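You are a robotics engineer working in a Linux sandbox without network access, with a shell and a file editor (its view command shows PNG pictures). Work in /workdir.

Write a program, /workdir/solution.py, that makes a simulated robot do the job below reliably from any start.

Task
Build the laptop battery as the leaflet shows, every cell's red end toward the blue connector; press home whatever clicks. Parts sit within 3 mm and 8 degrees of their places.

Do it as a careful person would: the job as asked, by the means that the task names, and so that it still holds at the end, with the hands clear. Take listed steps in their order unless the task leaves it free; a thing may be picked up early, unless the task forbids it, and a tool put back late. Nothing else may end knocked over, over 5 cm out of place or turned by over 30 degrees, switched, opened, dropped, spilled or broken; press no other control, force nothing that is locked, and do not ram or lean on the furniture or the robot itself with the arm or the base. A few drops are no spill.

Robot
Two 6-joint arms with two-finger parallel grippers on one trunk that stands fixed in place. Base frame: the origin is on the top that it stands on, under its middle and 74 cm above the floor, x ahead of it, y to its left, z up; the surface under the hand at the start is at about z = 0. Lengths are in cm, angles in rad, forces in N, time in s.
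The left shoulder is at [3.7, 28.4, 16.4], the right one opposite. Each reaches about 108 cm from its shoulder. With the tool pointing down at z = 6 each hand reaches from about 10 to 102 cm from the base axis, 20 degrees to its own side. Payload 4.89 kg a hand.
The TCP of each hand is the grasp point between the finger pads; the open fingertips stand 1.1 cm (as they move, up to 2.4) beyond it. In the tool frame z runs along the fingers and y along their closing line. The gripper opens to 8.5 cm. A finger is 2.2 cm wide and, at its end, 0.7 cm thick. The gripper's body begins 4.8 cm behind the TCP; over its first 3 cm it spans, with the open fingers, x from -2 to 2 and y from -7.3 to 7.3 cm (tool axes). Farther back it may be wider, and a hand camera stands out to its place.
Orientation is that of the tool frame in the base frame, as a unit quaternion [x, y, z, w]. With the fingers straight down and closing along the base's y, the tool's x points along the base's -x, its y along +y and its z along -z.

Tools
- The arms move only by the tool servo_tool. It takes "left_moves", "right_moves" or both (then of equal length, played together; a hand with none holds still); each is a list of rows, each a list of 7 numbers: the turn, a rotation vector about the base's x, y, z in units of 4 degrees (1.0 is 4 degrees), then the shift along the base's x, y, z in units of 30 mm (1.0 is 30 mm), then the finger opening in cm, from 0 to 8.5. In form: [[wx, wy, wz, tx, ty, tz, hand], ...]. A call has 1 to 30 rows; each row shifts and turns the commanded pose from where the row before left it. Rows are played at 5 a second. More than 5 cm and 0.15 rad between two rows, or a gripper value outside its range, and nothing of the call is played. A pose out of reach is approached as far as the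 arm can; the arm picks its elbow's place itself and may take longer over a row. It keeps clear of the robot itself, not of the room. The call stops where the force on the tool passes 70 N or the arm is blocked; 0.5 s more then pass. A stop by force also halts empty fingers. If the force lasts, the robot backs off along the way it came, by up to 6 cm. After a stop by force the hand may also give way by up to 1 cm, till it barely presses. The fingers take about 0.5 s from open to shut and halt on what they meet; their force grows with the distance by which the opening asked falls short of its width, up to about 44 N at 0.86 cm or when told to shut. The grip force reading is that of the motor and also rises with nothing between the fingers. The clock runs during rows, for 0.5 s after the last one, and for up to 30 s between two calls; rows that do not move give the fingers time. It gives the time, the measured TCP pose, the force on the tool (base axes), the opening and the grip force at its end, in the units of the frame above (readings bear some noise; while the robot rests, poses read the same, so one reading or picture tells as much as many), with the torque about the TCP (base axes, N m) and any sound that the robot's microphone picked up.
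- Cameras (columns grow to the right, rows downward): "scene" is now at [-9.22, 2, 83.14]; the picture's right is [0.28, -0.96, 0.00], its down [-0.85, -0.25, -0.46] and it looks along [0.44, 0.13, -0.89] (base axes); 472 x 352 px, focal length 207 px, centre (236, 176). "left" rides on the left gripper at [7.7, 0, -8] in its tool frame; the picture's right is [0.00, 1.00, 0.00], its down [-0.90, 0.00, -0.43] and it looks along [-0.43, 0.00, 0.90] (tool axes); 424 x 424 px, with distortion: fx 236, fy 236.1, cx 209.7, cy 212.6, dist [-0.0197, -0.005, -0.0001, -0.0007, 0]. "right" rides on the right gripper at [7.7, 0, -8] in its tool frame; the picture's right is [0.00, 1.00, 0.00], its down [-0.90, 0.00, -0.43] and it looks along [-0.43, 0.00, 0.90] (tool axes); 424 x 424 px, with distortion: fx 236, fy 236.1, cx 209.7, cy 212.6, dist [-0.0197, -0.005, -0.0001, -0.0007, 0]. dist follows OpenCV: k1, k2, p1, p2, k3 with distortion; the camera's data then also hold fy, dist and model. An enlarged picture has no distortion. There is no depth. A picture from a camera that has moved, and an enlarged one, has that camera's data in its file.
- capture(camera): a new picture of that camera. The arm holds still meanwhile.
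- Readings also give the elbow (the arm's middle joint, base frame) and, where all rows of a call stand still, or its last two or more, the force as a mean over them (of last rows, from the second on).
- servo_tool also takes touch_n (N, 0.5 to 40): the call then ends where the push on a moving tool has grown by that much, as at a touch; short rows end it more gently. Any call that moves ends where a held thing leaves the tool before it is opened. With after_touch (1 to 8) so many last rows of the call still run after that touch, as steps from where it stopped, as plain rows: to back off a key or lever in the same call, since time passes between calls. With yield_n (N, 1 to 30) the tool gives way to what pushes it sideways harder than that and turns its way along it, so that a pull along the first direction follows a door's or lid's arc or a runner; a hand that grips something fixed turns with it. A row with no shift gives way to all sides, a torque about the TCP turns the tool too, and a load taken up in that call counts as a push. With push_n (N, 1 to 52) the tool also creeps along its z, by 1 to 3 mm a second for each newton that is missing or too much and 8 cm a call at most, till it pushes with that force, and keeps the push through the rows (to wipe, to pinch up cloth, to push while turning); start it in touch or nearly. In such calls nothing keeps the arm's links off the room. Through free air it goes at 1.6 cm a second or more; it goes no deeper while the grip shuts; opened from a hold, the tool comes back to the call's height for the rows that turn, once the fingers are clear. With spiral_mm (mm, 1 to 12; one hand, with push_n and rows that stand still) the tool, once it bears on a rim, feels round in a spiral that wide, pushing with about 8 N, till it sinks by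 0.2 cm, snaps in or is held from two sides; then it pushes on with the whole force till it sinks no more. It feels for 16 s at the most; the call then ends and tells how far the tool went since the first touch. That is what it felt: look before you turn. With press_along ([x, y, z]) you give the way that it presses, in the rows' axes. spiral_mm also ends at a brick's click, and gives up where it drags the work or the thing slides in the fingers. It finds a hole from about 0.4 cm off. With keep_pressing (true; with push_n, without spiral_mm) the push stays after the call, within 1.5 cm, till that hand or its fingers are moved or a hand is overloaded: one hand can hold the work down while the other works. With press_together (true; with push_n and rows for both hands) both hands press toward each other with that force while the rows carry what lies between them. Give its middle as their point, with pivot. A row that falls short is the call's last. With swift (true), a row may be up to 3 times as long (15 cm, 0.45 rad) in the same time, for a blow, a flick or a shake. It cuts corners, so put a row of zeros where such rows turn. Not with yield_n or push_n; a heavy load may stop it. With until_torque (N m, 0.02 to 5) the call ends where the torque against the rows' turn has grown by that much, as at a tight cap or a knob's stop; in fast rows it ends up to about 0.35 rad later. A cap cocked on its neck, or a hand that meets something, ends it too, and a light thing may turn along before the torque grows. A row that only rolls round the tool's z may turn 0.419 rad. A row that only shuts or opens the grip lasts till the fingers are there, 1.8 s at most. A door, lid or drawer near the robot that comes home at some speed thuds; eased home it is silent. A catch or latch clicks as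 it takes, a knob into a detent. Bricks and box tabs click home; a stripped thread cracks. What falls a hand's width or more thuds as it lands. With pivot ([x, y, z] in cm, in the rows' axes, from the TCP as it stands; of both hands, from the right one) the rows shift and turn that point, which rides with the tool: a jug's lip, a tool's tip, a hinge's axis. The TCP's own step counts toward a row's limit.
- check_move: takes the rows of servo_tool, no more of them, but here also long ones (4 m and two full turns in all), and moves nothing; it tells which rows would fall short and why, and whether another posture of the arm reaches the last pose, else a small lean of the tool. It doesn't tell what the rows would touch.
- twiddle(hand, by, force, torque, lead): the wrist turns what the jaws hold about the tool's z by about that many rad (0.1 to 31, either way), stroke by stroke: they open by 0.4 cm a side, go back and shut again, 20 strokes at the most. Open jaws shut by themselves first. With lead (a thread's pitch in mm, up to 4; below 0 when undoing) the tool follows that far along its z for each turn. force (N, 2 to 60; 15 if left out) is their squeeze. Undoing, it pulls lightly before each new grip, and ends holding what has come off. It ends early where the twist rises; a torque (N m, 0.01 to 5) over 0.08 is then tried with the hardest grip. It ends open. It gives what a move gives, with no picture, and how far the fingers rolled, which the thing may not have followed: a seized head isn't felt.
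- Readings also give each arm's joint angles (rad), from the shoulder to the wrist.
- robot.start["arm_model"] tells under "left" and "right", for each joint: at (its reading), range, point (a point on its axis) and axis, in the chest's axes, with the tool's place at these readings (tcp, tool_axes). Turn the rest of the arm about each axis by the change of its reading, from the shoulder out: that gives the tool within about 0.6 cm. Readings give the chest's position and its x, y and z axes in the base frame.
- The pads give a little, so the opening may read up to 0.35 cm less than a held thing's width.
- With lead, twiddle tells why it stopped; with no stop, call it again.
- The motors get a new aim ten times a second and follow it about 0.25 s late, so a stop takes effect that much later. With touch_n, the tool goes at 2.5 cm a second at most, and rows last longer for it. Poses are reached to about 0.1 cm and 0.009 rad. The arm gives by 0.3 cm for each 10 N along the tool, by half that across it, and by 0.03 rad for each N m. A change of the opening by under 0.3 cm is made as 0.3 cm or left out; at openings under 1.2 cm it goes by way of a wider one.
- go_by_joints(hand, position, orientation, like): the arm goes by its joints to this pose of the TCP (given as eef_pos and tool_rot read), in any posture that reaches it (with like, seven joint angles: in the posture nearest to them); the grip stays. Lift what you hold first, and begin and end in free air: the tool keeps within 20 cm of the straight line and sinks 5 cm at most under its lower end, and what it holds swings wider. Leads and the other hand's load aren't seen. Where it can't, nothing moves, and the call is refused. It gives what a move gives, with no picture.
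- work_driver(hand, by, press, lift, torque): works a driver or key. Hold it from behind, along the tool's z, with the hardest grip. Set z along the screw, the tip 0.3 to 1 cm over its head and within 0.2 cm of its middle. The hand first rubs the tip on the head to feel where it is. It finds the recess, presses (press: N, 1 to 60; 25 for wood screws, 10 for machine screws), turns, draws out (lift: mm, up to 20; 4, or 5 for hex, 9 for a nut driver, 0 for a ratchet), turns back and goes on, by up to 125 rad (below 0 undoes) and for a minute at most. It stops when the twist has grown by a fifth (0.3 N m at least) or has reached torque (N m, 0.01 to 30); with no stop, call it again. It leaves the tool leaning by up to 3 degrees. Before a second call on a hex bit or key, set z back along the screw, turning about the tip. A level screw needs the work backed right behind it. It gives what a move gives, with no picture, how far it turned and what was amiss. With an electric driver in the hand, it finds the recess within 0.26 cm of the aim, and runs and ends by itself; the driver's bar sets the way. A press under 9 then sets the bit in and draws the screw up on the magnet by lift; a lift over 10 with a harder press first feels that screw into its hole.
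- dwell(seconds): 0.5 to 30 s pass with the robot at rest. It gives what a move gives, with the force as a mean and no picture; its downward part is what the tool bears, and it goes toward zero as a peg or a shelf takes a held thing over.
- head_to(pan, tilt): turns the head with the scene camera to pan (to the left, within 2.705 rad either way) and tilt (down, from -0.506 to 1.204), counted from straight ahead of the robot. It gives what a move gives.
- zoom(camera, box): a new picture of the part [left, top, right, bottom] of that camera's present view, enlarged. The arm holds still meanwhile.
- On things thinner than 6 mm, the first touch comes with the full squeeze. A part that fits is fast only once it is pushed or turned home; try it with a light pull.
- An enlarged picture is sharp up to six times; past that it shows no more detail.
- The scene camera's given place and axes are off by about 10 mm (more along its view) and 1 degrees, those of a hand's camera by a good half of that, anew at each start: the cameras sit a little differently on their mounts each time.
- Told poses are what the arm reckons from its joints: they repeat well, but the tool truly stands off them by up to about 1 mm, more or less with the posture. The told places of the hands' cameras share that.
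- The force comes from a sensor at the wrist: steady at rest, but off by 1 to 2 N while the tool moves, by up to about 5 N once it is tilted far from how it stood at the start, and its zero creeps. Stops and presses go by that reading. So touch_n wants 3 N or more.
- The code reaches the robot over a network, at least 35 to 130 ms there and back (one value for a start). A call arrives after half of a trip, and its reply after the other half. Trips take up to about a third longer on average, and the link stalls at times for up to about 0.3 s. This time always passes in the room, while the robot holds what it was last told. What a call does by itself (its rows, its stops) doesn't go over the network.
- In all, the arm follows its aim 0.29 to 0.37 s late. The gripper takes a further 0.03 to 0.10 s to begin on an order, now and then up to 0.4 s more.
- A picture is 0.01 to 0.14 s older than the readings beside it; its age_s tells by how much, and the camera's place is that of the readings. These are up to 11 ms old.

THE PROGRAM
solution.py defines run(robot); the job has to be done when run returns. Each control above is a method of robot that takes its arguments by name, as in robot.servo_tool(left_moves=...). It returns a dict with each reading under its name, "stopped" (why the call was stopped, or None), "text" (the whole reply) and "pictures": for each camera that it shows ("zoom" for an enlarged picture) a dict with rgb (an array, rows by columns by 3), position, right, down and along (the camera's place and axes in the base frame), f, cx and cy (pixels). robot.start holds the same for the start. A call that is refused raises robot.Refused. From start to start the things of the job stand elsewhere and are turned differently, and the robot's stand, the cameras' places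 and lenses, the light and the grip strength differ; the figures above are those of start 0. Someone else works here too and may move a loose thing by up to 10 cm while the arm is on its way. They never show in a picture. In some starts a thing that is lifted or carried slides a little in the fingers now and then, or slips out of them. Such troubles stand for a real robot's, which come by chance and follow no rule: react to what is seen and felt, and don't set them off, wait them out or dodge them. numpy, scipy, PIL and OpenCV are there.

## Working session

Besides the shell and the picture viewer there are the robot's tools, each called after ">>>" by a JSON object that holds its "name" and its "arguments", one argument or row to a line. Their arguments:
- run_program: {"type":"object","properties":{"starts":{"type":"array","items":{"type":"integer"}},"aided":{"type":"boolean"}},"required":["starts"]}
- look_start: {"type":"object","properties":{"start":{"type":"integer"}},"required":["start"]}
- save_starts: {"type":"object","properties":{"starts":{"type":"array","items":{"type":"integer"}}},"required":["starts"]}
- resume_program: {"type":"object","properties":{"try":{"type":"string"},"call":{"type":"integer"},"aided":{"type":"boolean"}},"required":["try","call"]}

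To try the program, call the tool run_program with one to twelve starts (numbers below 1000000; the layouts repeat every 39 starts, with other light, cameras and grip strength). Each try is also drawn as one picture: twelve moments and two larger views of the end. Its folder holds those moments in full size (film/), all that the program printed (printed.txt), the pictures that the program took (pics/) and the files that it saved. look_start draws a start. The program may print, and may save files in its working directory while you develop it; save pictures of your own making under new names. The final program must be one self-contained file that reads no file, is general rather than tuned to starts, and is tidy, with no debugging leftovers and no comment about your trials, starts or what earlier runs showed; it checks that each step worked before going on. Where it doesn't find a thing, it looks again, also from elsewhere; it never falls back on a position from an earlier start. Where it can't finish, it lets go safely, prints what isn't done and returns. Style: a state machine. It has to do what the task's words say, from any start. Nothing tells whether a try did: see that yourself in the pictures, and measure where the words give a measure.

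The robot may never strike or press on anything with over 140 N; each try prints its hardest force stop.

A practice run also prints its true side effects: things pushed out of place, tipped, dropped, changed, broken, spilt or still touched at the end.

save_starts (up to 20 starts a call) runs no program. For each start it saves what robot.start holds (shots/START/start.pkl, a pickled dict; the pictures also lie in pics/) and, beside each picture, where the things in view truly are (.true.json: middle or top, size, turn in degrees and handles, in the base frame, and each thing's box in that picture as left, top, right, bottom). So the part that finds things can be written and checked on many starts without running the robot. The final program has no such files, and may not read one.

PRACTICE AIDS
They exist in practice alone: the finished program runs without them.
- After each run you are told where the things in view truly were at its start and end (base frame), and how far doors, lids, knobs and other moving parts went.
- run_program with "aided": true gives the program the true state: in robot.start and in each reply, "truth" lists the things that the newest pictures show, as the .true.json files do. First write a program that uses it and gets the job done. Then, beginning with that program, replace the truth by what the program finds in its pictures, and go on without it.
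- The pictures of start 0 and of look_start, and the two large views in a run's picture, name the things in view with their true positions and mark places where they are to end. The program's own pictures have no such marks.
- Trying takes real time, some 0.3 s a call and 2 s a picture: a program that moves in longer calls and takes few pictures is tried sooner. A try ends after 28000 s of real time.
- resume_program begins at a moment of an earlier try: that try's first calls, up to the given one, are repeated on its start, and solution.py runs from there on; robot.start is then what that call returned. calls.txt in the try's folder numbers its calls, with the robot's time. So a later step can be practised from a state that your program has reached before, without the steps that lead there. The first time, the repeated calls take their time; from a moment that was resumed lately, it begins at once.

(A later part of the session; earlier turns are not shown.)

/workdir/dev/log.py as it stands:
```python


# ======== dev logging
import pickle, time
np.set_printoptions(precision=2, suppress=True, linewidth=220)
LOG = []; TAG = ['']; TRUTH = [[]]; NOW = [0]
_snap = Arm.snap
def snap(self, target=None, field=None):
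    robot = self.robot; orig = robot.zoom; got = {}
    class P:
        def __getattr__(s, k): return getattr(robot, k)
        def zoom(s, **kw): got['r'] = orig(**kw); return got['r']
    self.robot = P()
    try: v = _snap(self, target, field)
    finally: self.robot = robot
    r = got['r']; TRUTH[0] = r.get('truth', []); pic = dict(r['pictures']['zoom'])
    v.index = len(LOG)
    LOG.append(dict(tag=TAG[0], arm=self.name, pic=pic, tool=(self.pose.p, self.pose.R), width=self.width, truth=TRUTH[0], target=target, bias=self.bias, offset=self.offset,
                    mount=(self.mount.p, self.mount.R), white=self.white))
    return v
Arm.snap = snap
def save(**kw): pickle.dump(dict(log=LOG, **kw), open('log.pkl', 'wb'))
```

```bash
cd /workdir && sed -n 436,480p runs/070_start77/trace.txt | cut -c1-210; awk '/class Cover/{f=1} f' src/e_parts.py | head -120
```

```text
[inspect_circuit] t=1184 call=964 
   overhang v176 -0.06 T[32.2, 6.5, 2.1] y-90 t0
[examine] t=1186 call=967 upper shell [0.02 0.  ]
   recognise per shell v[177, 178] #643 sup 0.81 [39.46  5.45  1.89] y-90.0 t0.0 R2[0. 0. 1.] 
   take_in v177 {'clamp': -1}
   plan right fit cost 0.0 open 7.00 roll 48 z[ 0. -0. -1.] 1.2s
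[pick] t=1190 call=974 
   #644 per shell v[179] sup 0.78 [39.47  5.46  1.89] y-90.0 t0.0 d[ 0.01  0.01 -0.  ] w[-0. -0. -0.] 
   take w 5.60 (5.60) F [-0.1 -0.3  0.2]
[insert] t=1203 call=981 
   #670 per shell v[180] sup 0.87 [29.82  5.53  5.99] y-90.2 t0.1 d[-0.01  0.02  0.04] w[ 0.  -0.   0.3] T[29.9, 5.6, 5.9] y-90 t0
   #671 per shell v[180] sup 0.90 [29.82  5.54  5.95] y-90.2 t0.3 d[-0.03  0.02  0.08] w[ 0.  -0.2  0.4] T[29.9, 5.6, 5.9] y-90 t0
   HOLD per shell truth-expected (tool axes) [-0.06 -0.05  0.11] tilt 0; taken [ 0.02  0.02 -0.02]
   feel (5,) free left [ 0.08 -0.    0.06] F [-0.2 -0.1 -0.5] w 5.6  in shell [-0.    0.08  2.06] turn [0.08 0.08 0.08]
   feel (8,) touch left [ 0.04 -0.03  0.96] F [-0.2 -0.4  1.7] w 5.6  in shell [0.01 0.03 0.54] turn [0.73 0.41 0.08]
   TILT 0 0 -> 2 off -0.08 y -90.0 insert upper shell call 990 tool [0.03 0.03 4.1 ] F [-0.3 -0.5  1.5] 
   TILT 0 2 -> 0 off -0.08 y -90.0 insert upper shell call 991 tool [ 0.   -0.11  5.51] F [ 0.2  0.1 -0.5] 
   TILT B 1 -> 5 off 0.05 y -90.0 insert upper shell call 994 tool [0.04 0.03 4.7 ] F [-0.7  1.4  1. ] 
   feel (8,) touch left [ 0.08 -0.03  1.56] F [-0.7  1.4  1. ] w 5.6  in shell [0.05 0.04 1.14] turn [-0.57 -0.41  0.24]
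   TILT B 5 -> 1 off 0.05 y -90.0 insert upper shell call 995 tool [ 0.03 -0.08  4.77] F [0.4 0.6 0.2] 
   TILT 3 0 -> 3 off 0.04 y -90.0 insert upper shell call 1003 tool [0.04 0.11 4.55] F [0.  0.4 2.2] 
   feel (8,) touch left [ 0.06 -0.03  1.41] F [0.  0.4 2.2] w 5.6  in shell [0.04 0.09 0.99] turn [-0.32  0.49  0.24]
   TILT 3 3 -> 0 off 0.04 y -90.0 insert upper shell call 1005 tool [-0.1  -0.07  5.57] F [ 0.2  0.4 -1.3] 
   feel (8,) touch left [0.06 0.1  1.45] F [ 0.3 -0.2  1.7] w 5.6  in shell [-0.17  0.06  1.03] turn [ 0.24 -0.08 -0.25]
   TILT 2 0 -> 3 off 0.00 y -90.0 insert upper shell call 1011 tool [-0.06  0.06  4.6 ] F [0.3 0.  0.7] 
   TILT 2 3 -> 0 off 0.00 y -90.0 insert upper shell call 1012 tool [ 0.17 -0.06  5.5 ] F [-0.4  0.4 -0.8] 
   feel (8,) touch left [0.04 0.04 1.45] F [ 0.3 -0.1  2. ] w 5.6  in shell [0.02 0.04 1.03] turn [ 0.32 -0.16  0.24]
   feel (8,) touch left [-0.   -0.03  1.55] F [-0.1  0.4  2.3] w 5.6  in shell [-0.03 -0.05  1.13] turn [-0.32 -0.16 -0.25]
   feel (8,) touch left [-0.02 -0.01  1.28] F [-0.3  0.   0.8] w 5.6  in shell [-0.09  0.02  0.86] turn [ 1.05  0.41 -0.08]
   TILT 0 0 -> 8 off -0.08 y -90.0 insert upper shell call 1024 tool [ 0.08 -0.03  3.7 ] F [0.2 0.7 1.2] 
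   feel (8,) touch left [ 0.02 -0.    0.56] F [0.2 0.7 1.2] w 5.6  in shell [ 0.09 -0.03  0.14] turn [-0.73 -0.24  0.32]
[press] t=1271 call=1028 
   feel (5,) touch left [-0.    0.06  0.77] F [0.4 0.2 1.2] w 0.0 
   !! heard: snap t=1279.8 [29.82  5.55  6.  ]
      pushing F [-2. -3. 26.] pose [29.82  5.55  6.  ] aim [29.76  5.52  4.94]
   push snaps 1 F [ 0.3 -0.2  0. ] dz -0.01
   feel (5,) touch left [-0.01 -0.04  0.63] F [ 0.1 -0.1  0.7] w 0.0 
   feel (5,) touch left [0.03 0.03 0.66] F [-0.1  0.4  1. ] w 0.0 
   feel (5,) touch left [-0.03 -0.02  0.62] F [-0.2 -0.1  1.3] w 0.0 
   heights [-0.07 -0.04 -0.08] snapped True
[check] t=1301 call=1048 
[leave] t=1301 call=1048 
The battery is built.
   under the cover: [0, 1, 2, 3, 4, 5, 6, 7, 8, 9, 10, 11, 12, 13, 16] before (array([-0.01,  0.04, -0.05]), 0.0, 0) after (array([-0.01,  0.04, -0.05]), 0.0, 0)
   FINAL 0 contact plate [-0.12 -0.05  0.  ] 0.0 9
class Cover(Kind):
    name, size, tint = "upper shell", vec(24.18, 5.6, 1.7), "dark"
    depth, slacks, release, twins, entry, caught, field, leeway = 1.1, (1.4, 0.8), 1.0, (0,), 1.9, 0.25, 29.0, 60
    gentle, snaps, press_points = 8, True, (0, -8, 8)
    steps, lead = vec(0.07, 0.05, 0.25), 0.6
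    free = vec(0.8, 0.8, 0.6, 6, 6, 5)
    LABEL_SIZE, LABEL_MIDDLE = vec(14.46, 4.03, 0), vec(-1.99, 0, 0.85)

    def outlines(self, view, pose):
        return [(corners(self.size), "dark", 1), (corners(self.LABEL_SIZE, self.LABEL_MIDDLE), "dark", -1)]

    def measure(self, pose, views, reach=0.6):
        """Starts from that of the two poses with the label in the same place whose long end lies on dark."""
        long_end = [(x, y, 0.85) for x in np.linspace(9.5, 11.7, 6) for y in (-2.2, -1.2, 0, 1.2, 2.2)]
        poses = (pose, pose.turned(turn(pose.R[:, 2], 180), pose(self.LABEL_MIDDLE)))
        shades = [sum(view.sample(view.value, view.project(pose(long_end))).mean() for view in views) for pose in poses]
        return super().measure(poses[int(shades[1] < 0.9 * shades[0])], views, reach)

    def spot(self, view, bench):
        light = (view.value > 0.56 * np.percentile(view.value, 85)) & (view.saturation < 0.35)
        light = cv2.morphologyEx(light.astype(np.uint8), cv2.MORPH_OPEN, np.ones((2, 2))) > 0
        for _, area, outline in view.blobs(light, bench.top + 1.7):
            middle, length, width, heading = rectangle(outline)
            if abs(length - self.LABEL_SIZE[0]) < 1.8 and abs(width - self.LABEL_SIZE[1]) < 0.8 and area > 0.6 * length * width:
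                pose, support = self.measure(flat_pose(bench.settle(view, middle, 1.7), heading) @ Pose(-self.LABEL_MIDDLE), [view], 0.9)
                if support > 0.35:
                    yield pose

    def sides(self, pose):
        return (toward_robot(pose.R[:, 1]),)

    def moving_grips(self, pose):
        for reach in (0.25, -0.2):
            yield from self.holds(pose, "move", 10 - 4 * reach, Y, -UP, reach, (0, 15, -15), (0, 3, -3))


PLATE, CELL, FUSE, CONNECTOR, CIRCUIT, CLAMP, COVER = LOOSE_KINDS = (
    Plate(), Cell(), Fuse(), Connector(), Circuit(), Clamp(), Cover())
STANDING_PLATE, LEVEL_CLAMP = StandingPlate(), LevelClamp()


class Place:
    """One place in the shell that a part is to take."""

    def __init__(self, kind, middle, depth=None, upright=()):
        self.kind, self.seat = kind, Pose(middle)
        self.depth = depth              # of the grip, where the shell leaves less room than usual
        self.upright = list(upright)    # the places of the thin parts that are to be seen upright before this one is filled
        self.filled, self.tries, self.corrections = False, 0, 0
        self.searched = False           # whether all the bench has been searched for its part
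        self.snaps_before = 0           # how many snaps had been heard when it was begun

    def __str__(self):
        return "%s at (%.1f, %.1f) cm from the shell's middle" % (self.kind.name, *self.seat.p[:2])


def leaflet_steps():
    """The places in the leaflet's order."""
    plates = [Place(PLATE, (slot, MIDDLE_RIB, 1.1), depth=0.38 if slot == SLOTS[0] else None) for slot in SLOTS]
    cells = [Place(CELL, (bay, row, 1.1), upright=plates if (bay, row) == (BAYS[0], ROWS[0]) else ()) for row in ROWS for bay in BAYS]
    fuse, connector = Place(FUSE, (10.88, -1.595, 1.4), upright=plates[3:]), Place(CONNECTOR, (10.88, 0.635, 1.5))
    circuit = Place(CIRCUIT, (BAYS[1], 2.365, 1.15), upright=plates[1:3])
    clamps = [Place(CLAMP, (peg, MIDDLE_RIB, 2.23), upright=[circuit] if peg == PEGS[0] else ()) for peg in PEGS]
    cover = Place(COVER, (0.02, 0, 1.85), upright=[*plates, circuit])
    return [*plates, *cells, fuse, connector, circuit, *clamps, cover]


class Part:
    """A loose part that has been seen."""

    def __init__(self, kind, pose):
        self.kind, self.pose = kind, pose
        self.failures = 0
        self.proven = False     # whether it has been recognised from close by
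        self.doubted = None     # its pose when it last seemed to have moved
        self.pressed = False    # whether it has been pressed where it lies now
        self.inverted = False   # whether it is upside down, though it doesn't look it
```

```bash
cd /workdir && ls && wc -l src/*.py && cat build.sh && diff -rq src /tmp/src_v14
```

```text
build.sh
dev
pics
runs
shots
solution.py
src
start0
   137 src/a_geom.py
   338 src/b_arm.py
   218 src/c_vision.py
   189 src/d_shell.py
   663 src/e_parts.py
   188 src/f_bench.py
   922 src/g_task.py
  2655 total
#!/bin/bash
cd /workdir
if [ "$1" = final ]; then cat src/*.py > solution.py; else
( cat src/*.py dev/log.py dev/trace.py; for f in "$@"; do cat $f; done ) > solution.py; fi
python3 -c "import ast;ast.parse(open('/workdir/solution.py').read())" && python3 dev/lint.py | grep -v "^attrs not"
```

```bash
cd /workdir && cat src/g_task.py | sed -n 1,520p
```

```text
# ---------------------------------------------------------------- the job

HOVER = 3.5
LANE = 5.3


def viewpoint(target, distance, zenith, azimuth, off):
    """The hand whose camera sees target from that way, off degrees from the line of the fingers."""
    rotation = turn(UP, azimuth + 180) @ turn(Y, off - zenith) @ DOWN
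    sight = rotation @ vec(-np.sin(np.radians(off)), 0, np.cos(np.radians(off)))
    return Pose(target - distance * sight - rotation @ CAMERA.p, rotation)


def backed_off(tool, distance):
    """The hand drawn back from a grip: upward, within the plane of the pads."""
    return tool.shifted(distance * square_to(UP, tool.R[:, 1]))


def shut_tips(point, across):
    """The hand that stands with its shut fingertips on a point, their breadth along across."""
    return Pose(point + UP * fingertip(0), axes(across, -UP))


def handy(arm, tool):
    """Of a pose of the hand and the same with the fingers swapped, the one that the wrist rolls to more readily."""
    return min((tool, tool @ spin(UP, 180)), key=lambda pose: abs(arm.roll(pose) - arm.roll(arm.aim) / 2))


class Crew:
    """Both arms at the bench: how they get about, look at things and handle them."""

    def __init__(self, robot):
        self.arms = self.left, self.right = Arm(robot, "left"), Arm(robot, "right")
        self.bases = [Solid(Pose(arm.base * (1, 1, 0), turn(Y, 90)), (48, 15.2, 15.2), cylinder=True) for arm in self.arms]
        self.bench = None
        self.arm = self.part = self.place = None    # the arm at work, its part, and the place that is being filled

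    def other(self, arm):
        return self.right if arm is self.left else self.left

    def things(self, arm, without=None):
        """What the arm has to keep clear of, the floor aside."""
        other = self.other(arm)
        hand = [] if other.station else hand_solids(other.pose, other.width)
        return self.bench.things(self.part if arm.grip else without) + hand

    def solids(self, arm):
        return self.bench.floor() + self.things(arm)

    # getting about

    def go(self, arm, goal, opening=OPEN, by=()):
        stops = arm.route(goal, self.solids(arm), opening, ways=[[*by, goal]] if by else ())
        if stops is None:
            raise Trouble("no free way for the %s arm" % arm.name)
        arm.move(*stops, opening=opening)

    def post(self, arm, middle):
        """Where a hand waits, with a view of its half of the bench."""
        return Pose((36, middle + (27 if arm is self.left else -35), 42), turn(Y, 8) @ DOWN)

    @staticmethod
    def way_overhead(arm):
        """The stops by which an arm folds up over its base and turns its shoulder to the back."""
        return [arm.posed(arm.base + turn(UP, -arm.side * degrees) @ vec(23, 0, 50), -UP, 0) for degrees in range(40, 141, 20)]

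    def to_post(self, arm):
        if arm.station != "post":
            stops = self.way_overhead(arm)
            back = [stop for stop in stops[::-1] if stop.p[0] > arm.aim.p[0] and abs(stop.p[2] - arm.aim.p[2]) < 5]
            self.go(arm, self.post(arm, self.bench.board.p[1]), by=back)
            arm.station = "post"

    def make_way(self, arm, target):
        """Puts the other arm where it leaves room for this one to work at target: at its post, or else overhead."""
        other = self.other(arm)
        wanted = "overhead" if other.side * (target[1] - self.bench.board.p[1]) > 14 else "post"
        if arm.station == "overhead":
            self.to_post(other)
            self.to_post(arm)
        if other.station == wanted or other.station and arm.grip:
            return
        if other.station == "overhead":
            self.to_post(arm)
        self.to_post(other)
        if wanted == "overhead":
            self.to_post(arm)
            *stops, goal = self.way_overhead(other)
            self.go(other, goal, by=stops)
            other.station = "overhead"

    def low_route(self, arm, goal, by_lane=False, then=()):
        """A way for the held part that keeps low, and off the shell if asked, so that little comes of it if it slips."""
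        shell = self.bench.shell
        here, there = (shell.local(tool(arm.grip.held.p)) for tool in (arm.aim, goal))
        bends = []
        if by_lane and not self.bench.over_shell(arm.part_pose.p):
            lane = LANE if here[1] > 3 else -LANE
            bends = [(np.clip(here[0], -15.5, 15.5), lane), (there[0], lane)]
        ways = []
        for gap in (3.4, 4.2):
            height = max(there[2], gap + arm.grip.kind.extent((goal @ arm.grip.held).R[2]))
            over = [goal.shifted(shell.R @ (vec(u, v, height) - there)) for u, v in (*bends, there[:2])]
            ways.append([arm.aim.raised(max(0, height - here[2])), *over, goal])
        return arm.route(goal, self.solids(arm), then=then, ways=ways)

    # looking

    def look(self, arm, target, distance=19, zenith=6, azimuth=180, leeway=180, apart=()):
        """Brings the camera to where it sees target from about that way, and from another than the views of apart do."""
        options = [(abs(swing) / 45 + (far - 1) * 5 + abs(off - zenith) / 10 + abs(steeper) / 8,
                    viewpoint(target, distance * far, zenith + steeper, azimuth + swing, off))
                   for far, swing, steeper, off in product((1, 1.4, 2), range(-150, 181, 30), (0, 14, -12), (6, 22, 38))
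                   if abs(swing) <= leeway and zenith + steeper >= 0]
        solids, asked = self.solids(arm), 0
        for _, goal in sorted(options, key=lambda option: option[0]):
            eye = goal(CAMERA.p)
            alike = any(angle_between(eye - target, view.camera.p - target) < 22 for view in apart)
            if asked > 24 or alike or goal.p[0] < 12 or self.bench.hidden(eye, target):
                continue
            if arm.clearance(goal, OPEN, solids + self.bases, arm.load) > 1.2:
                asked += 1
                stops = arm.route(goal, solids)
                if stops:
                    arm.move(*stops, opening=OPEN)
                    return True
        return False

    def sight_shell(self, arm):
        """Measures from above its ends where the shell lies now; it can slide a little between its brackets."""
        bench = self.bench
        if bench.sighted:
            return
        self.make_way(arm, bench.shell.p)
        for distance in (19, 26):
            ends = sorted(bench.shell([(-10, 0, 1), (10, 0, 1)]), key=lambda end: np.linalg.norm(end - arm.aim.p))
            views = [self.view_of_rim(arm, end, distance) for end in ends]
            bench.follow(find_board(views, bench.board))
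            shell = measure_shell(views, bench.shell)
            if shell is not None:
                bench.shell = shell
                break
        else:
            print("The shell's rim doesn't show; the next place is left to be felt for.")
        bench.sighted = True

    def view_of_rim(self, arm, end, distance):
        bench = self.bench
        if not self.look(arm, end, distance, 3, bearing(-bench.board.R[:, 1]), 60):
            raise Trouble("no view of the shell")
        view = arm.snap(end, 12)
        loose = [part.kind.solid(arm.part_pose if arm.grip and part is self.part else part.pose) for part in bench.parts]
        view.hide(bench.fitted() + loose, 0.12)
        return view

    def look_closely(self):
        """Views of the part from above and from its sides; none if the arm can't get there."""
        arm, part, kind = self.arm, self.part, self.part.kind
        twist, views = (0, 15, -15, 8, -8)[(part.failures + self.bench.misses) % 5], []
        for zenith, azimuth, leeway in [(6, 180, 180)] + [(35, side + twist, kind.leeway) for side in kind.sides(part.pose)]:
            if not self.look(arm, part.pose.p, max(19, 0.85 * kind.field), zenith, azimuth, leeway, views):
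                return []
            views.append(arm.snap(part.pose.p, kind.field + (2 if part.proven else 4)))
        return views

    def find_mark(self, pose, views):
        """The pose of the fuse or the connector with its z out of the marked face, for which it looks at the ends."""
        arm, kind = self.arm, self.part.kind
        for sign in sorted((1, -1), key=lambda s: s * pose.R[0, 2]):
            if kind.orient(pose, views) is None and self.look(arm, pose.p, 19, 38, bearing(sign * pose.R[:, 2]), 30):
                views.append(arm.snap(pose.p, kind.field))
        return kind.named(pose, views)

    def find_top(self, pose):
        """The pose of a slab that lies flat with its z toward the top edge, for which it looks at both ends face on."""
        arm, kind, uprightness = self.arm, self.part.kind, 0
        for end in kind.ends(pose):
            tilt = angle_between(end.R[:, 2], UP)
            if self.look(arm, end.p, 15, tilt, *((bearing(end.R[:, 2]), 30) if tilt > 12 else (180, 180))):
                uprightness += kind.uprightness(end, arm.snap(end.p, 4))
        return pose if uprightness >= 0 else pose @ spin(X, 180)

    def right_way_up(self, pose, views):
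        """The part's pose with its z toward what is to be its top."""
        if isinstance(self.part.kind, Block):
            return self.find_mark(pose, views)
        if isinstance(self.part.kind, Slab) and abs(pose.R[2, 2]) < 0.6:
            return self.find_top(pose)
        return pose

    # taking hold and letting go

    def seat_for(self, grip):
        """Of the seat's poses that look alike, the one that suits the grip best, and what speaks against it; or None."""
        arm, bench, options = self.arm, self.bench, []
        for seat in bench.seats(self.place):
            tool = grip.tool_at(seat)
            if arm.clearance(tool.raised(0.3), grip.width + 1, bench.floor() + bench.leaflet_solids()) > 0.2:
                room = arm.clearance(tool, grip.width, bench.fitted((PLATE,)))
                options.append((seat, abs(arm.roll(tool)) / 240 + 4 * max(0, 0.45 - room)))
        return min(options, key=lambda option: option[1], default=None)

    def make_room(self, grip, floor, things):
        """Sets how wide the fingers open for a grip, and gives the room that they then have; 0 if they have none."""
        arm = self.arm
        for slack in grip.kind.slacks:
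            grip.opening = min(OPEN, grip.width + slack)
            grip.grounded = grip.flush and arm.clearance(grip.tool, grip.opening, floor + things) < 0.08
            tool = grip.tool.raised(0.3 * grip.grounded)
            if min(arm.clearance(tool, opening, floor) for opening in (grip.width, grip.opening)) < 0.05:
                continue
            room = min(arm.clearance(tool.shifted(rise * grip.way_out), grip.opening, things) for rise in (0, 1, HOVER))
            if room > 0.08:
                return min(room, 0.5) - (grip.kind.slacks[0] - slack) / 8
        return 0

    def any_room(self, grips):
        floor, things = self.bench.floor(), self.things(self.arm, self.part) + self.bases
        return any(grip.from_above and self.make_room(grip, floor, things) for grip in grips)

    def pushes(self):
        """Pushes that bring the part to where a grip has room, the shortest first: the hand's first pose, and its way."""
        arm, bench, pose, kind = self.arm, self.bench, self.part.pose, self.part.kind
        walls = self.things(arm, self.part) + self.bases + ([] if bench.over_board(pose.p) else bench.floor()[1:])
        body, heading = pose(kind.points), bearing(pose.R[:, np.argmax(kind.size)])
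        foot = vec(*pose.p[:2], body[:, 2].min() + 0.15)
        least = np.clip(min(wall.distance(body).min() for wall in walls), -0.1, 0.2) - 0.1
        for length, askew, side in product((2, 4, 5, 7, 11), (0, 6, -6, 12, -12, 22, -22), (0, 90, 180, 270)):
            axis, way = (turn(UP, heading + side + degrees) @ X for degrees in (0, askew))
            path, goal = np.linspace(0, length, 2 * length + 1)[:, None] * way, pose.shifted(length * way)
            swept = np.vstack(body + path[:, None])
            if bench.ground(goal.p + 2 * way) != bench.ground(pose.p) or any(wall.distance(swept).min() < least for wall in walls):
                continue
            behind = foot - axis * (kind.extent(axis @ pose.R) + 1.6)
            hands = (tips for aside in (0, 0.5, -0.5, 1, -1) for tips in sorted(
                (shut_tips(behind + aside * np.cross(UP, axis), turn(UP, degrees) @ axis) for degrees in (0, 90, 180, 270)),
                key=lambda tips: abs(arm.roll(tips))))
            tips = next((tips for tips in hands if all(arm.clearance(tips.shifted(shift), 0, walls) > 0.05 for shift in path[::2])), None)
            if tips and self.any_room(kind.grips(goal, self.place)):
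                yield tips, (length + 0.5) * way

    def roomy(self, grips, without):
        """Those of the grips that have room, the most natural first, each with what speaks against it."""
        arm = self.arm
        floor, things = self.bench.floor(), self.things(arm, without) + self.bases
        for cost, grip in sorted(((g.cost + abs(arm.roll(g.tool)) / 120, g) for g in grips if g.from_above), key=lambda option: option[0]):
            choice = self.seat_for(grip) if grip.purpose == "fit" and without is self.part else (None, 0)
            room = choice and self.make_room(grip, floor, things)
            if room:
                yield cost + choice[1] - 3 * room, grip

    def plan_grip(self, grips, without, passed_over=0):
        """The best of the grips that has room and is in reach, with the way to it; or None."""
        arm, options = self.arm, self.roomy(grips, without)
        best = sorted(islice(options, 17), key=lambda option: option[0])
        first = min(passed_over, len(best) // 2)
        for _, grip in chain(best[first:], best[:first], islice(options, passed_over % 3, None, 3)):
            hover = grip.tool.shifted(HOVER * grip.way_out)
            grip.stops = arm.route(hover, self.solids(arm), grip.opening, then=[grip.tool, hover])
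            if grip.stops:
                return grip
        return None

    def aim_again(self, grip):
        """Corrects the grip by a look from just above the part, which somebody may also have moved meanwhile."""
        arm, part, kind = self.arm, self.part, self.part.kind
        view = arm.snap(part.pose.p, kind.field)
        pose, support = fit(kind, part.pose, [view], vec(0.15, 0.15, 0.01, 0.1, 0.1, 3), reach=0.35)
        if support < 0.3 or pose.cm_from(part.pose) > 0.3 or kind.astray(part.pose, view):
            if part.doubted is None or part.doubted.cm_from(part.pose) > 0.2:
                part.doubted = part.pose
                raise Trouble("the %s seems to have moved" % kind.name)
            return
        if kind.size[0] > 10:
            pose = pose.shifted(-part.pose.local(pose.p)[0] * pose.R[:, 0])
        grip.part_pose, part.pose = pose @ part.pose.inverse() @ grip.part_pose, pose

    def take(self, grip):
        """Comes down from over the part, shuts the fingers on it, and notes where it sits in them."""
        arm, kind = self.arm, grip.kind
        arm.move(grip.tool.shifted(2.2 * grip.way_out), step=1.0)
        if grip.grounded:
            touched = arm.feel(grip.tool.raised(-0.25), 4, fast_for=1.5)
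        else:
            touched = arm.feel(grip.tool, 5, step=0.25, fast_for=1.0)
        if touched and arm.pose.p[2] - grip.tool.p[2] > (0.4 if grip.grounded else 0.2):
            raise Trouble("the fingers met something on the way to the %s" % kind.name)
        middle = arm.pose.local(grip.part_pose.p) * (1, 0, 1)
        if touched and grip.grounded:
            middle[2] = fingertip(grip.width) - kind.boundary(grip.part_pose.R[2])
            arm.play([arm.aim.raised(-0.06)])
        arm.set_fingers(grip.width - 0.6 if grip.purpose == "pass" else 0)
        self.bench.sighted = self.bench.sighted and np.linalg.norm(arm.force[:2]) < 3
        if not arm.has(grip):
            raise Trouble("the fingers missed the %s" % kind.name)
        grip.held = Pose(middle, grip.held.R)

    def check_hold(self):
        """Sees whether the part has slid down in the fingers, or is held elsewhere than by its middle."""
        arm, grip = self.arm, self.arm.grip
        if not arm.has(grip):
            raise Trouble("the %s is no longer in the fingers" % grip.kind.name)
        views = [arm.snap(arm.part_pose.p, max(grip.kind.field, 9))]
        _, as_taken = fit(grip.kind, arm.part_pose, views, vec(0.03, 0.02, 0.03, 0.3, 1, 0.3), arm.pose.R, 0.15)
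        pose, support = fit(grip.kind, arm.part_pose, views, vec(0.03, 0.02, 0.4, 0.3, 3, 0.3), arm.pose.R, 0.5)
        if support > max(0.4, as_taken + 0.12):
            grip.held = arm.pose.inverse() @ pose
        pose = grip.kind.astray(arm.part_pose, views[0])
        if pose:
            grip.held = arm.pose.inverse() @ pose
            raise Trouble("the %s is held off its middle" % grip.kind.name)

    def let_go(self, arm, opening):
        arm.grip = None
        arm.set_fingers(opening)
        arm.move(backed_off(arm.aim, 1.0), step=0.35)
        arm.move(backed_off(arm.aim, HOVER), step=1.5)

    def put_down(self, arm, fall):
        """Lowers the held part, by fall at the most, onto what is under it and leaves it there."""
        arm.feel(arm.aim.raised(-fall), 4, fast_for=fall - 1.1)
        arm.move(arm.aim.raised(0.08))
        self.part.pose = arm.part_pose
        self.let_go(arm, arm.grip.opening)

    def clear_spots(self, grip):
        """Poses of the hand that put the held part down on a clear stretch of the board, the best first."""
        arm, bench, kind = self.arm, self.bench, grip.kind
        along = max(np.eye(3), key=lambda axis: (abs(axis @ grip.landing) < 0.75) * (axis @ kind.size))
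        resting, floor, things = axes(along, -grip.landing).T, bench.floor(), self.things(arm) + self.bases
        options = []
        for (u, v), yaw in product(Bench.CLEARINGS, range(0, 360, 45)):
            pose = bench.board @ Pose((u, v, grip.landing_height), turn(UP, yaw) @ resting)
            if arm.side * (pose.p[1] - bench.board.p[1]) > -14 and all(map(bench.over_board, pose(corners(kind.size + 1)))):
                tool, room = grip.tool_at(pose), min(solid.distance(pose(kind.points)).min() for solid in things)
                awkward = abs(arm.roll(tool)) / 90 + 2 * abs(np.sin(np.radians(yaw))) + 3 * (pose.cm_from(grip.part_pose) < 3)
                if room > 0.8:
                    options.append((pose.cm_from(arm.pose) / 25 + awkward - min(room, 4), tool))
        return [tool for _, tool in sorted(options, key=lambda option: option[0])
                if arm.clearance(tool, grip.opening, things) > 0.6 and arm.clearance(tool.raised(0.3), grip.width, floor) > 0.1]

    def workable(self, tool):
        """Whether the held part, put down from this pose, leaves room for a grip that gets on with it."""
        kind, pose = self.part.kind, laid_flat(tool @ self.arm.grip.held)
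        return self.any_room(chain(kind.fitting_grips(pose, self.place), kind.righting_grips(pose)))

    def is_free(self, tool, stops):
        """Carries the held part to over a spot, and looks whether something has come to lie there meanwhile."""
        arm = self.arm
        arm.move(*stops, step=2.5)
        view = arm.snap(tool(arm.grip.held.p), 14)
        view.hide([self.part.kind.solid(arm.part_pose)], 0.4)
        self.bench.take_in(view)
        return arm.clearance(tool, arm.grip.opening, self.things(arm), arm.load) > 0.4

    def note_fall(self, pose):
        """Expects the part, which has left the fingers at pose, to lie below that."""
        bench, part = self.bench, self.part
        rest = bench.top + 0.6 if bench.over_shell(pose.p) else bench.ground(pose.p)
        part.pose = pose.raised(min(0, rest + min(part.kind.size) / 2 - pose.p[2]))
        part.proven = part.pressed = part.inverted = False
        bench.sighted = bench.sighted and not bench.over_shell(pose.p, 5)

    # fitting

    def feel_in(self, seat):
        """Lowers the part at and round its seat, going on from wherever it got lower, till it sinks in; False if never."""
        arm, bench, kind = self.arm, self.bench, self.place.kind
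        battery, opening = bench.battery(), arm.grip.width + kind.release
        drop = next(d for d in np.arange(0, 1.3, 0.05) if d > 1.1 or arm.clearance(arm.grip.tool_at(seat.raised(d)), opening, battery) > -0.03)
        drop = drop if drop > 0.18 and not kind.snaps else -0.1 - 0.04 * kind.gentle

        def gap_at(spot):
            along, across, around = spot * kind.steps
            goal = arm.grip.tool_at(seat.shifted(bench.shell.R @ vec(along, across, 0)) @ spin(UP, around))
            over = goal.raised(kind.entry + 0.1)
            arm.move(arm.aim.raised(np.clip(over.p[2] - arm.aim.p[2], 0, 0.5)), over, step=0.7)
            arm.settle()
            if arm.feel(goal.raised(drop), kind.gentle):
                arm.play([arm.aim.raised(0.03)])
            return arm.pose.p[2] - goal.p[2]

        nudges = sorted(product(range(-3, 4), range(-3, 4), (0, 1, -1)), key=lambda n: np.linalg.norm(n * vec(1.1, 1, 1.9)))
        gaps, centre = {}, (0, 0, 0)
        while len(gaps) < 23:
            spot = next(spot for spot in (tuple(np.add(centre, nudge)) for nudge in nudges) if spot not in gaps)
            gaps[spot] = gap_at(spot)
            if self.snapped or gaps[spot] < max(kind.caught, drop + 0.15):
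                return True
            if gaps[spot] < gaps[centre] - kind.lead:
                centre = spot
        lowest = min(gaps, key=gaps.get)
        sunk = kind.snaps and gaps[lowest] < min(np.median(list(gaps.values())) - 0.15, kind.caught + 0.3)
        return sunk and gap_at(lowest) < gaps[lowest] + 0.08

    @property
    def snapped(self):
        """Whether a catch has been heard to take for the place that is being filled."""
        return self.place.kind.snaps and self.left.snaps + self.right.snaps > self.place.snaps_before

    def tips_on(self, x):
        """The hand that stands with its shut fingertips on the part's top, x along from its middle."""
        pose, kind = self.part.pose, self.part.kind
        return handy(self.arm, shut_tips(pose((x, 0, kind.size[2] / 2)), pose.R @ np.cross(kind.closing, UP)))

    @staticmethod
    def height_under(arm, tips):
        """How much higher than expected the shut fingertips meet what is under them."""
        arm.feel(tips.raised(-0.7), 5, fast_for=arm.aim.p[2] - tips.p[2] - 0.8)
        return arm.pose.p[2] - tips.p[2]


class Assembly(Crew):
    """The state machine.  Each state is a method that returns the name of the next state."""

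    TRIES, SETBACKS = 24, 80
    CALIBRATION_VIEWS = ((90, 36, 24, 18, 0), (90, -8, 19, 12, 0), (0, 4, 22, 12, -8), (0, 2, 32, 12, 0), (0, 4, 22, 12, 8),
                         (-90, -8, 19, 12, 0), (-90, 36, 24, 18, 0))

    def __init__(self, robot):
        super().__init__(robot)
        self.troubles = (Trouble, robot.Refused, ArithmeticError, ValueError, RuntimeError, cv2.error)
        self.setbacks = 0
        self.grip = None        # the grip that is planned
        self.lost = None        # where a part was last expected in vain
        self.heights = []       # how much too high the part that was put in last stands, at each point felt
        self.lean = 0.0         # of the plate that was inspected last, in degrees toward the connector
        self.overhang = 0.0     # of the protection board's top edge, toward the far side

    def run(self):
        state = "survey"
        while state != "end":
            try:
                state = getattr(self, state)()
            except self.troubles as trouble:
                print("%s: %s" % (state, trouble))
                self.setbacks += 1
                state = "end" if self.setbacks > self.SETBACKS + 4 else "leave" if self.setbacks > self.SETBACKS else "recover"
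        missing = [str(place) for place in (self.bench.places if self.bench else leaflet_steps()) if not place.filled]
        print("Not done: " + "; ".join(missing) if missing else "The battery is built.")

    # getting to know the bench

    def survey(self):
        """Finds the lower shell by the red plus signs on its floor."""
        for middle in (10, -5, 25):
            for arm in self.arms:
                arm.move(arm.aim.raised(max(0, 38 - arm.aim.p[2])), self.post(arm, middle))
            for arm, view in [(arm, arm.snap()) for arm in self.arms]:
                dark = view.blobs(view.value < 0.4 * np.percentile(view.value, 85), 1.8)
                for spot in sorted((m for m, area, _ in dark if 50 < area < 400 and 12 < m[0] < 58), key=lambda m: m[0]):
                    shell = find_crosses(arm.snap(spot, 31), 1.0 + FLOOR)[0]
                    if shell is not None:
                        self.bench = Bench(shell, self.bases)
                        return "calibrate"
        print("The lower shell is nowhere to be seen.")
        return "leave"

    def calibrate(self):
        """Finds how each camera sits on its hand, from the plus signs seen from several ways, and makes the arms agree."""
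        bench = self.bench
        near = bearing(-bench.shell.R[:, 1])
        for arm in self.arms:
            if arm.calibrated:
                continue
            self.make_way(arm, bench.shell.p)
            target, sightings, solids = bench.shell(CROSSES.mean(axis=0) - X), [], self.solids(arm)
            for swing, zenith, distance, off, aside in self.CALIBRATION_VIEWS:
                goal = viewpoint(target + aside * bench.shell.R[:, 0], distance, zenith, near + swing, off)
                stops = arm.clearance(goal, OPEN, solids) > 0.8 and arm.route(goal, solids)
                if stops:
                    arm.move(*stops, opening=OPEN)
                    view = arm.snap(target, 22)
                    sightings.append((view, find_crosses(view, bench.top + FLOOR, bench.shell)[1]))
            if sum(len(crosses) >= 4 for _, crosses in sightings) < 4:
                raise Trouble("too few views of the plus signs")
            shell, error = solve_mount(arm, sightings, bench.shell)
            if error > 0.06:
                arm.mount = Pose((0, 0, 0))
                raise Trouble("the views of the plus signs disagree")
            if self.other(arm).calibrated:
                arm.offset = bench.shell.p - shell.p
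                arm.snap()
            else:
                bench.board = bench.shell = shell
            arm.calibrated = True
        return "take_stock"

    def take_stock(self):
        """Finds the leaflet and the room's walls, which the arms must not touch, and the loose parts."""
        bench, arm = self.bench, self.right
        self.make_way(arm, bench.shell.p)
        for height, stations in ((27, (-8, 7)), (32, (0, 14)), (32, (-14, 0))):
            views = []
            for u in stations:
                self.go(arm, Pose(bench.board((u, 1, height)), turn(UP, bearing(bench.board.R[:, 1])) @ turn(Y, -8) @ DOWN))
                views.append(arm.snap())
                bench.take_in(arm.snap(bench.board((23, -3, 1)), 19))
            leaflet = find_leaflet(*views, leaflet_pose(bench.board((2, 17, -1)), bearing(bench.board.R[:, 0])))
            if leaflet is not None:
                bench.leaflet, bench.leaflet_width = leaflet, LEAFLET_SIZE[0] + 1
                break
        self.to_post(arm)
        bench.note_walls(self.left.snap(), self.right.snap())
        for arm, u in product((self.right, self.left), (10, 37)):
            bench.take_in(arm.snap(bench.board((-arm.side * u, 3, 0)), 44))
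        return "sound"

    def sound(self):
        """Touches the board beside the shell with each hand, to learn how high its fingertips really stand."""
        bench = self.bench
        for arm in self.arms:
            self.make_way(arm, bench.shell.p)
            for u, v in ((9, -LANE), (-9, -LANE), (0, -LANE), (0, LANE)):
                tips = handy(arm, shut_tips(bench.board((u, v, 0)), bench.board.R[:, 0]))
                if arm.clearance(tips, 0, self.things(arm)) > 0.5:
                    self.go(arm, tips.raised(3), 0)
                    height = self.height_under(arm, tips)
```

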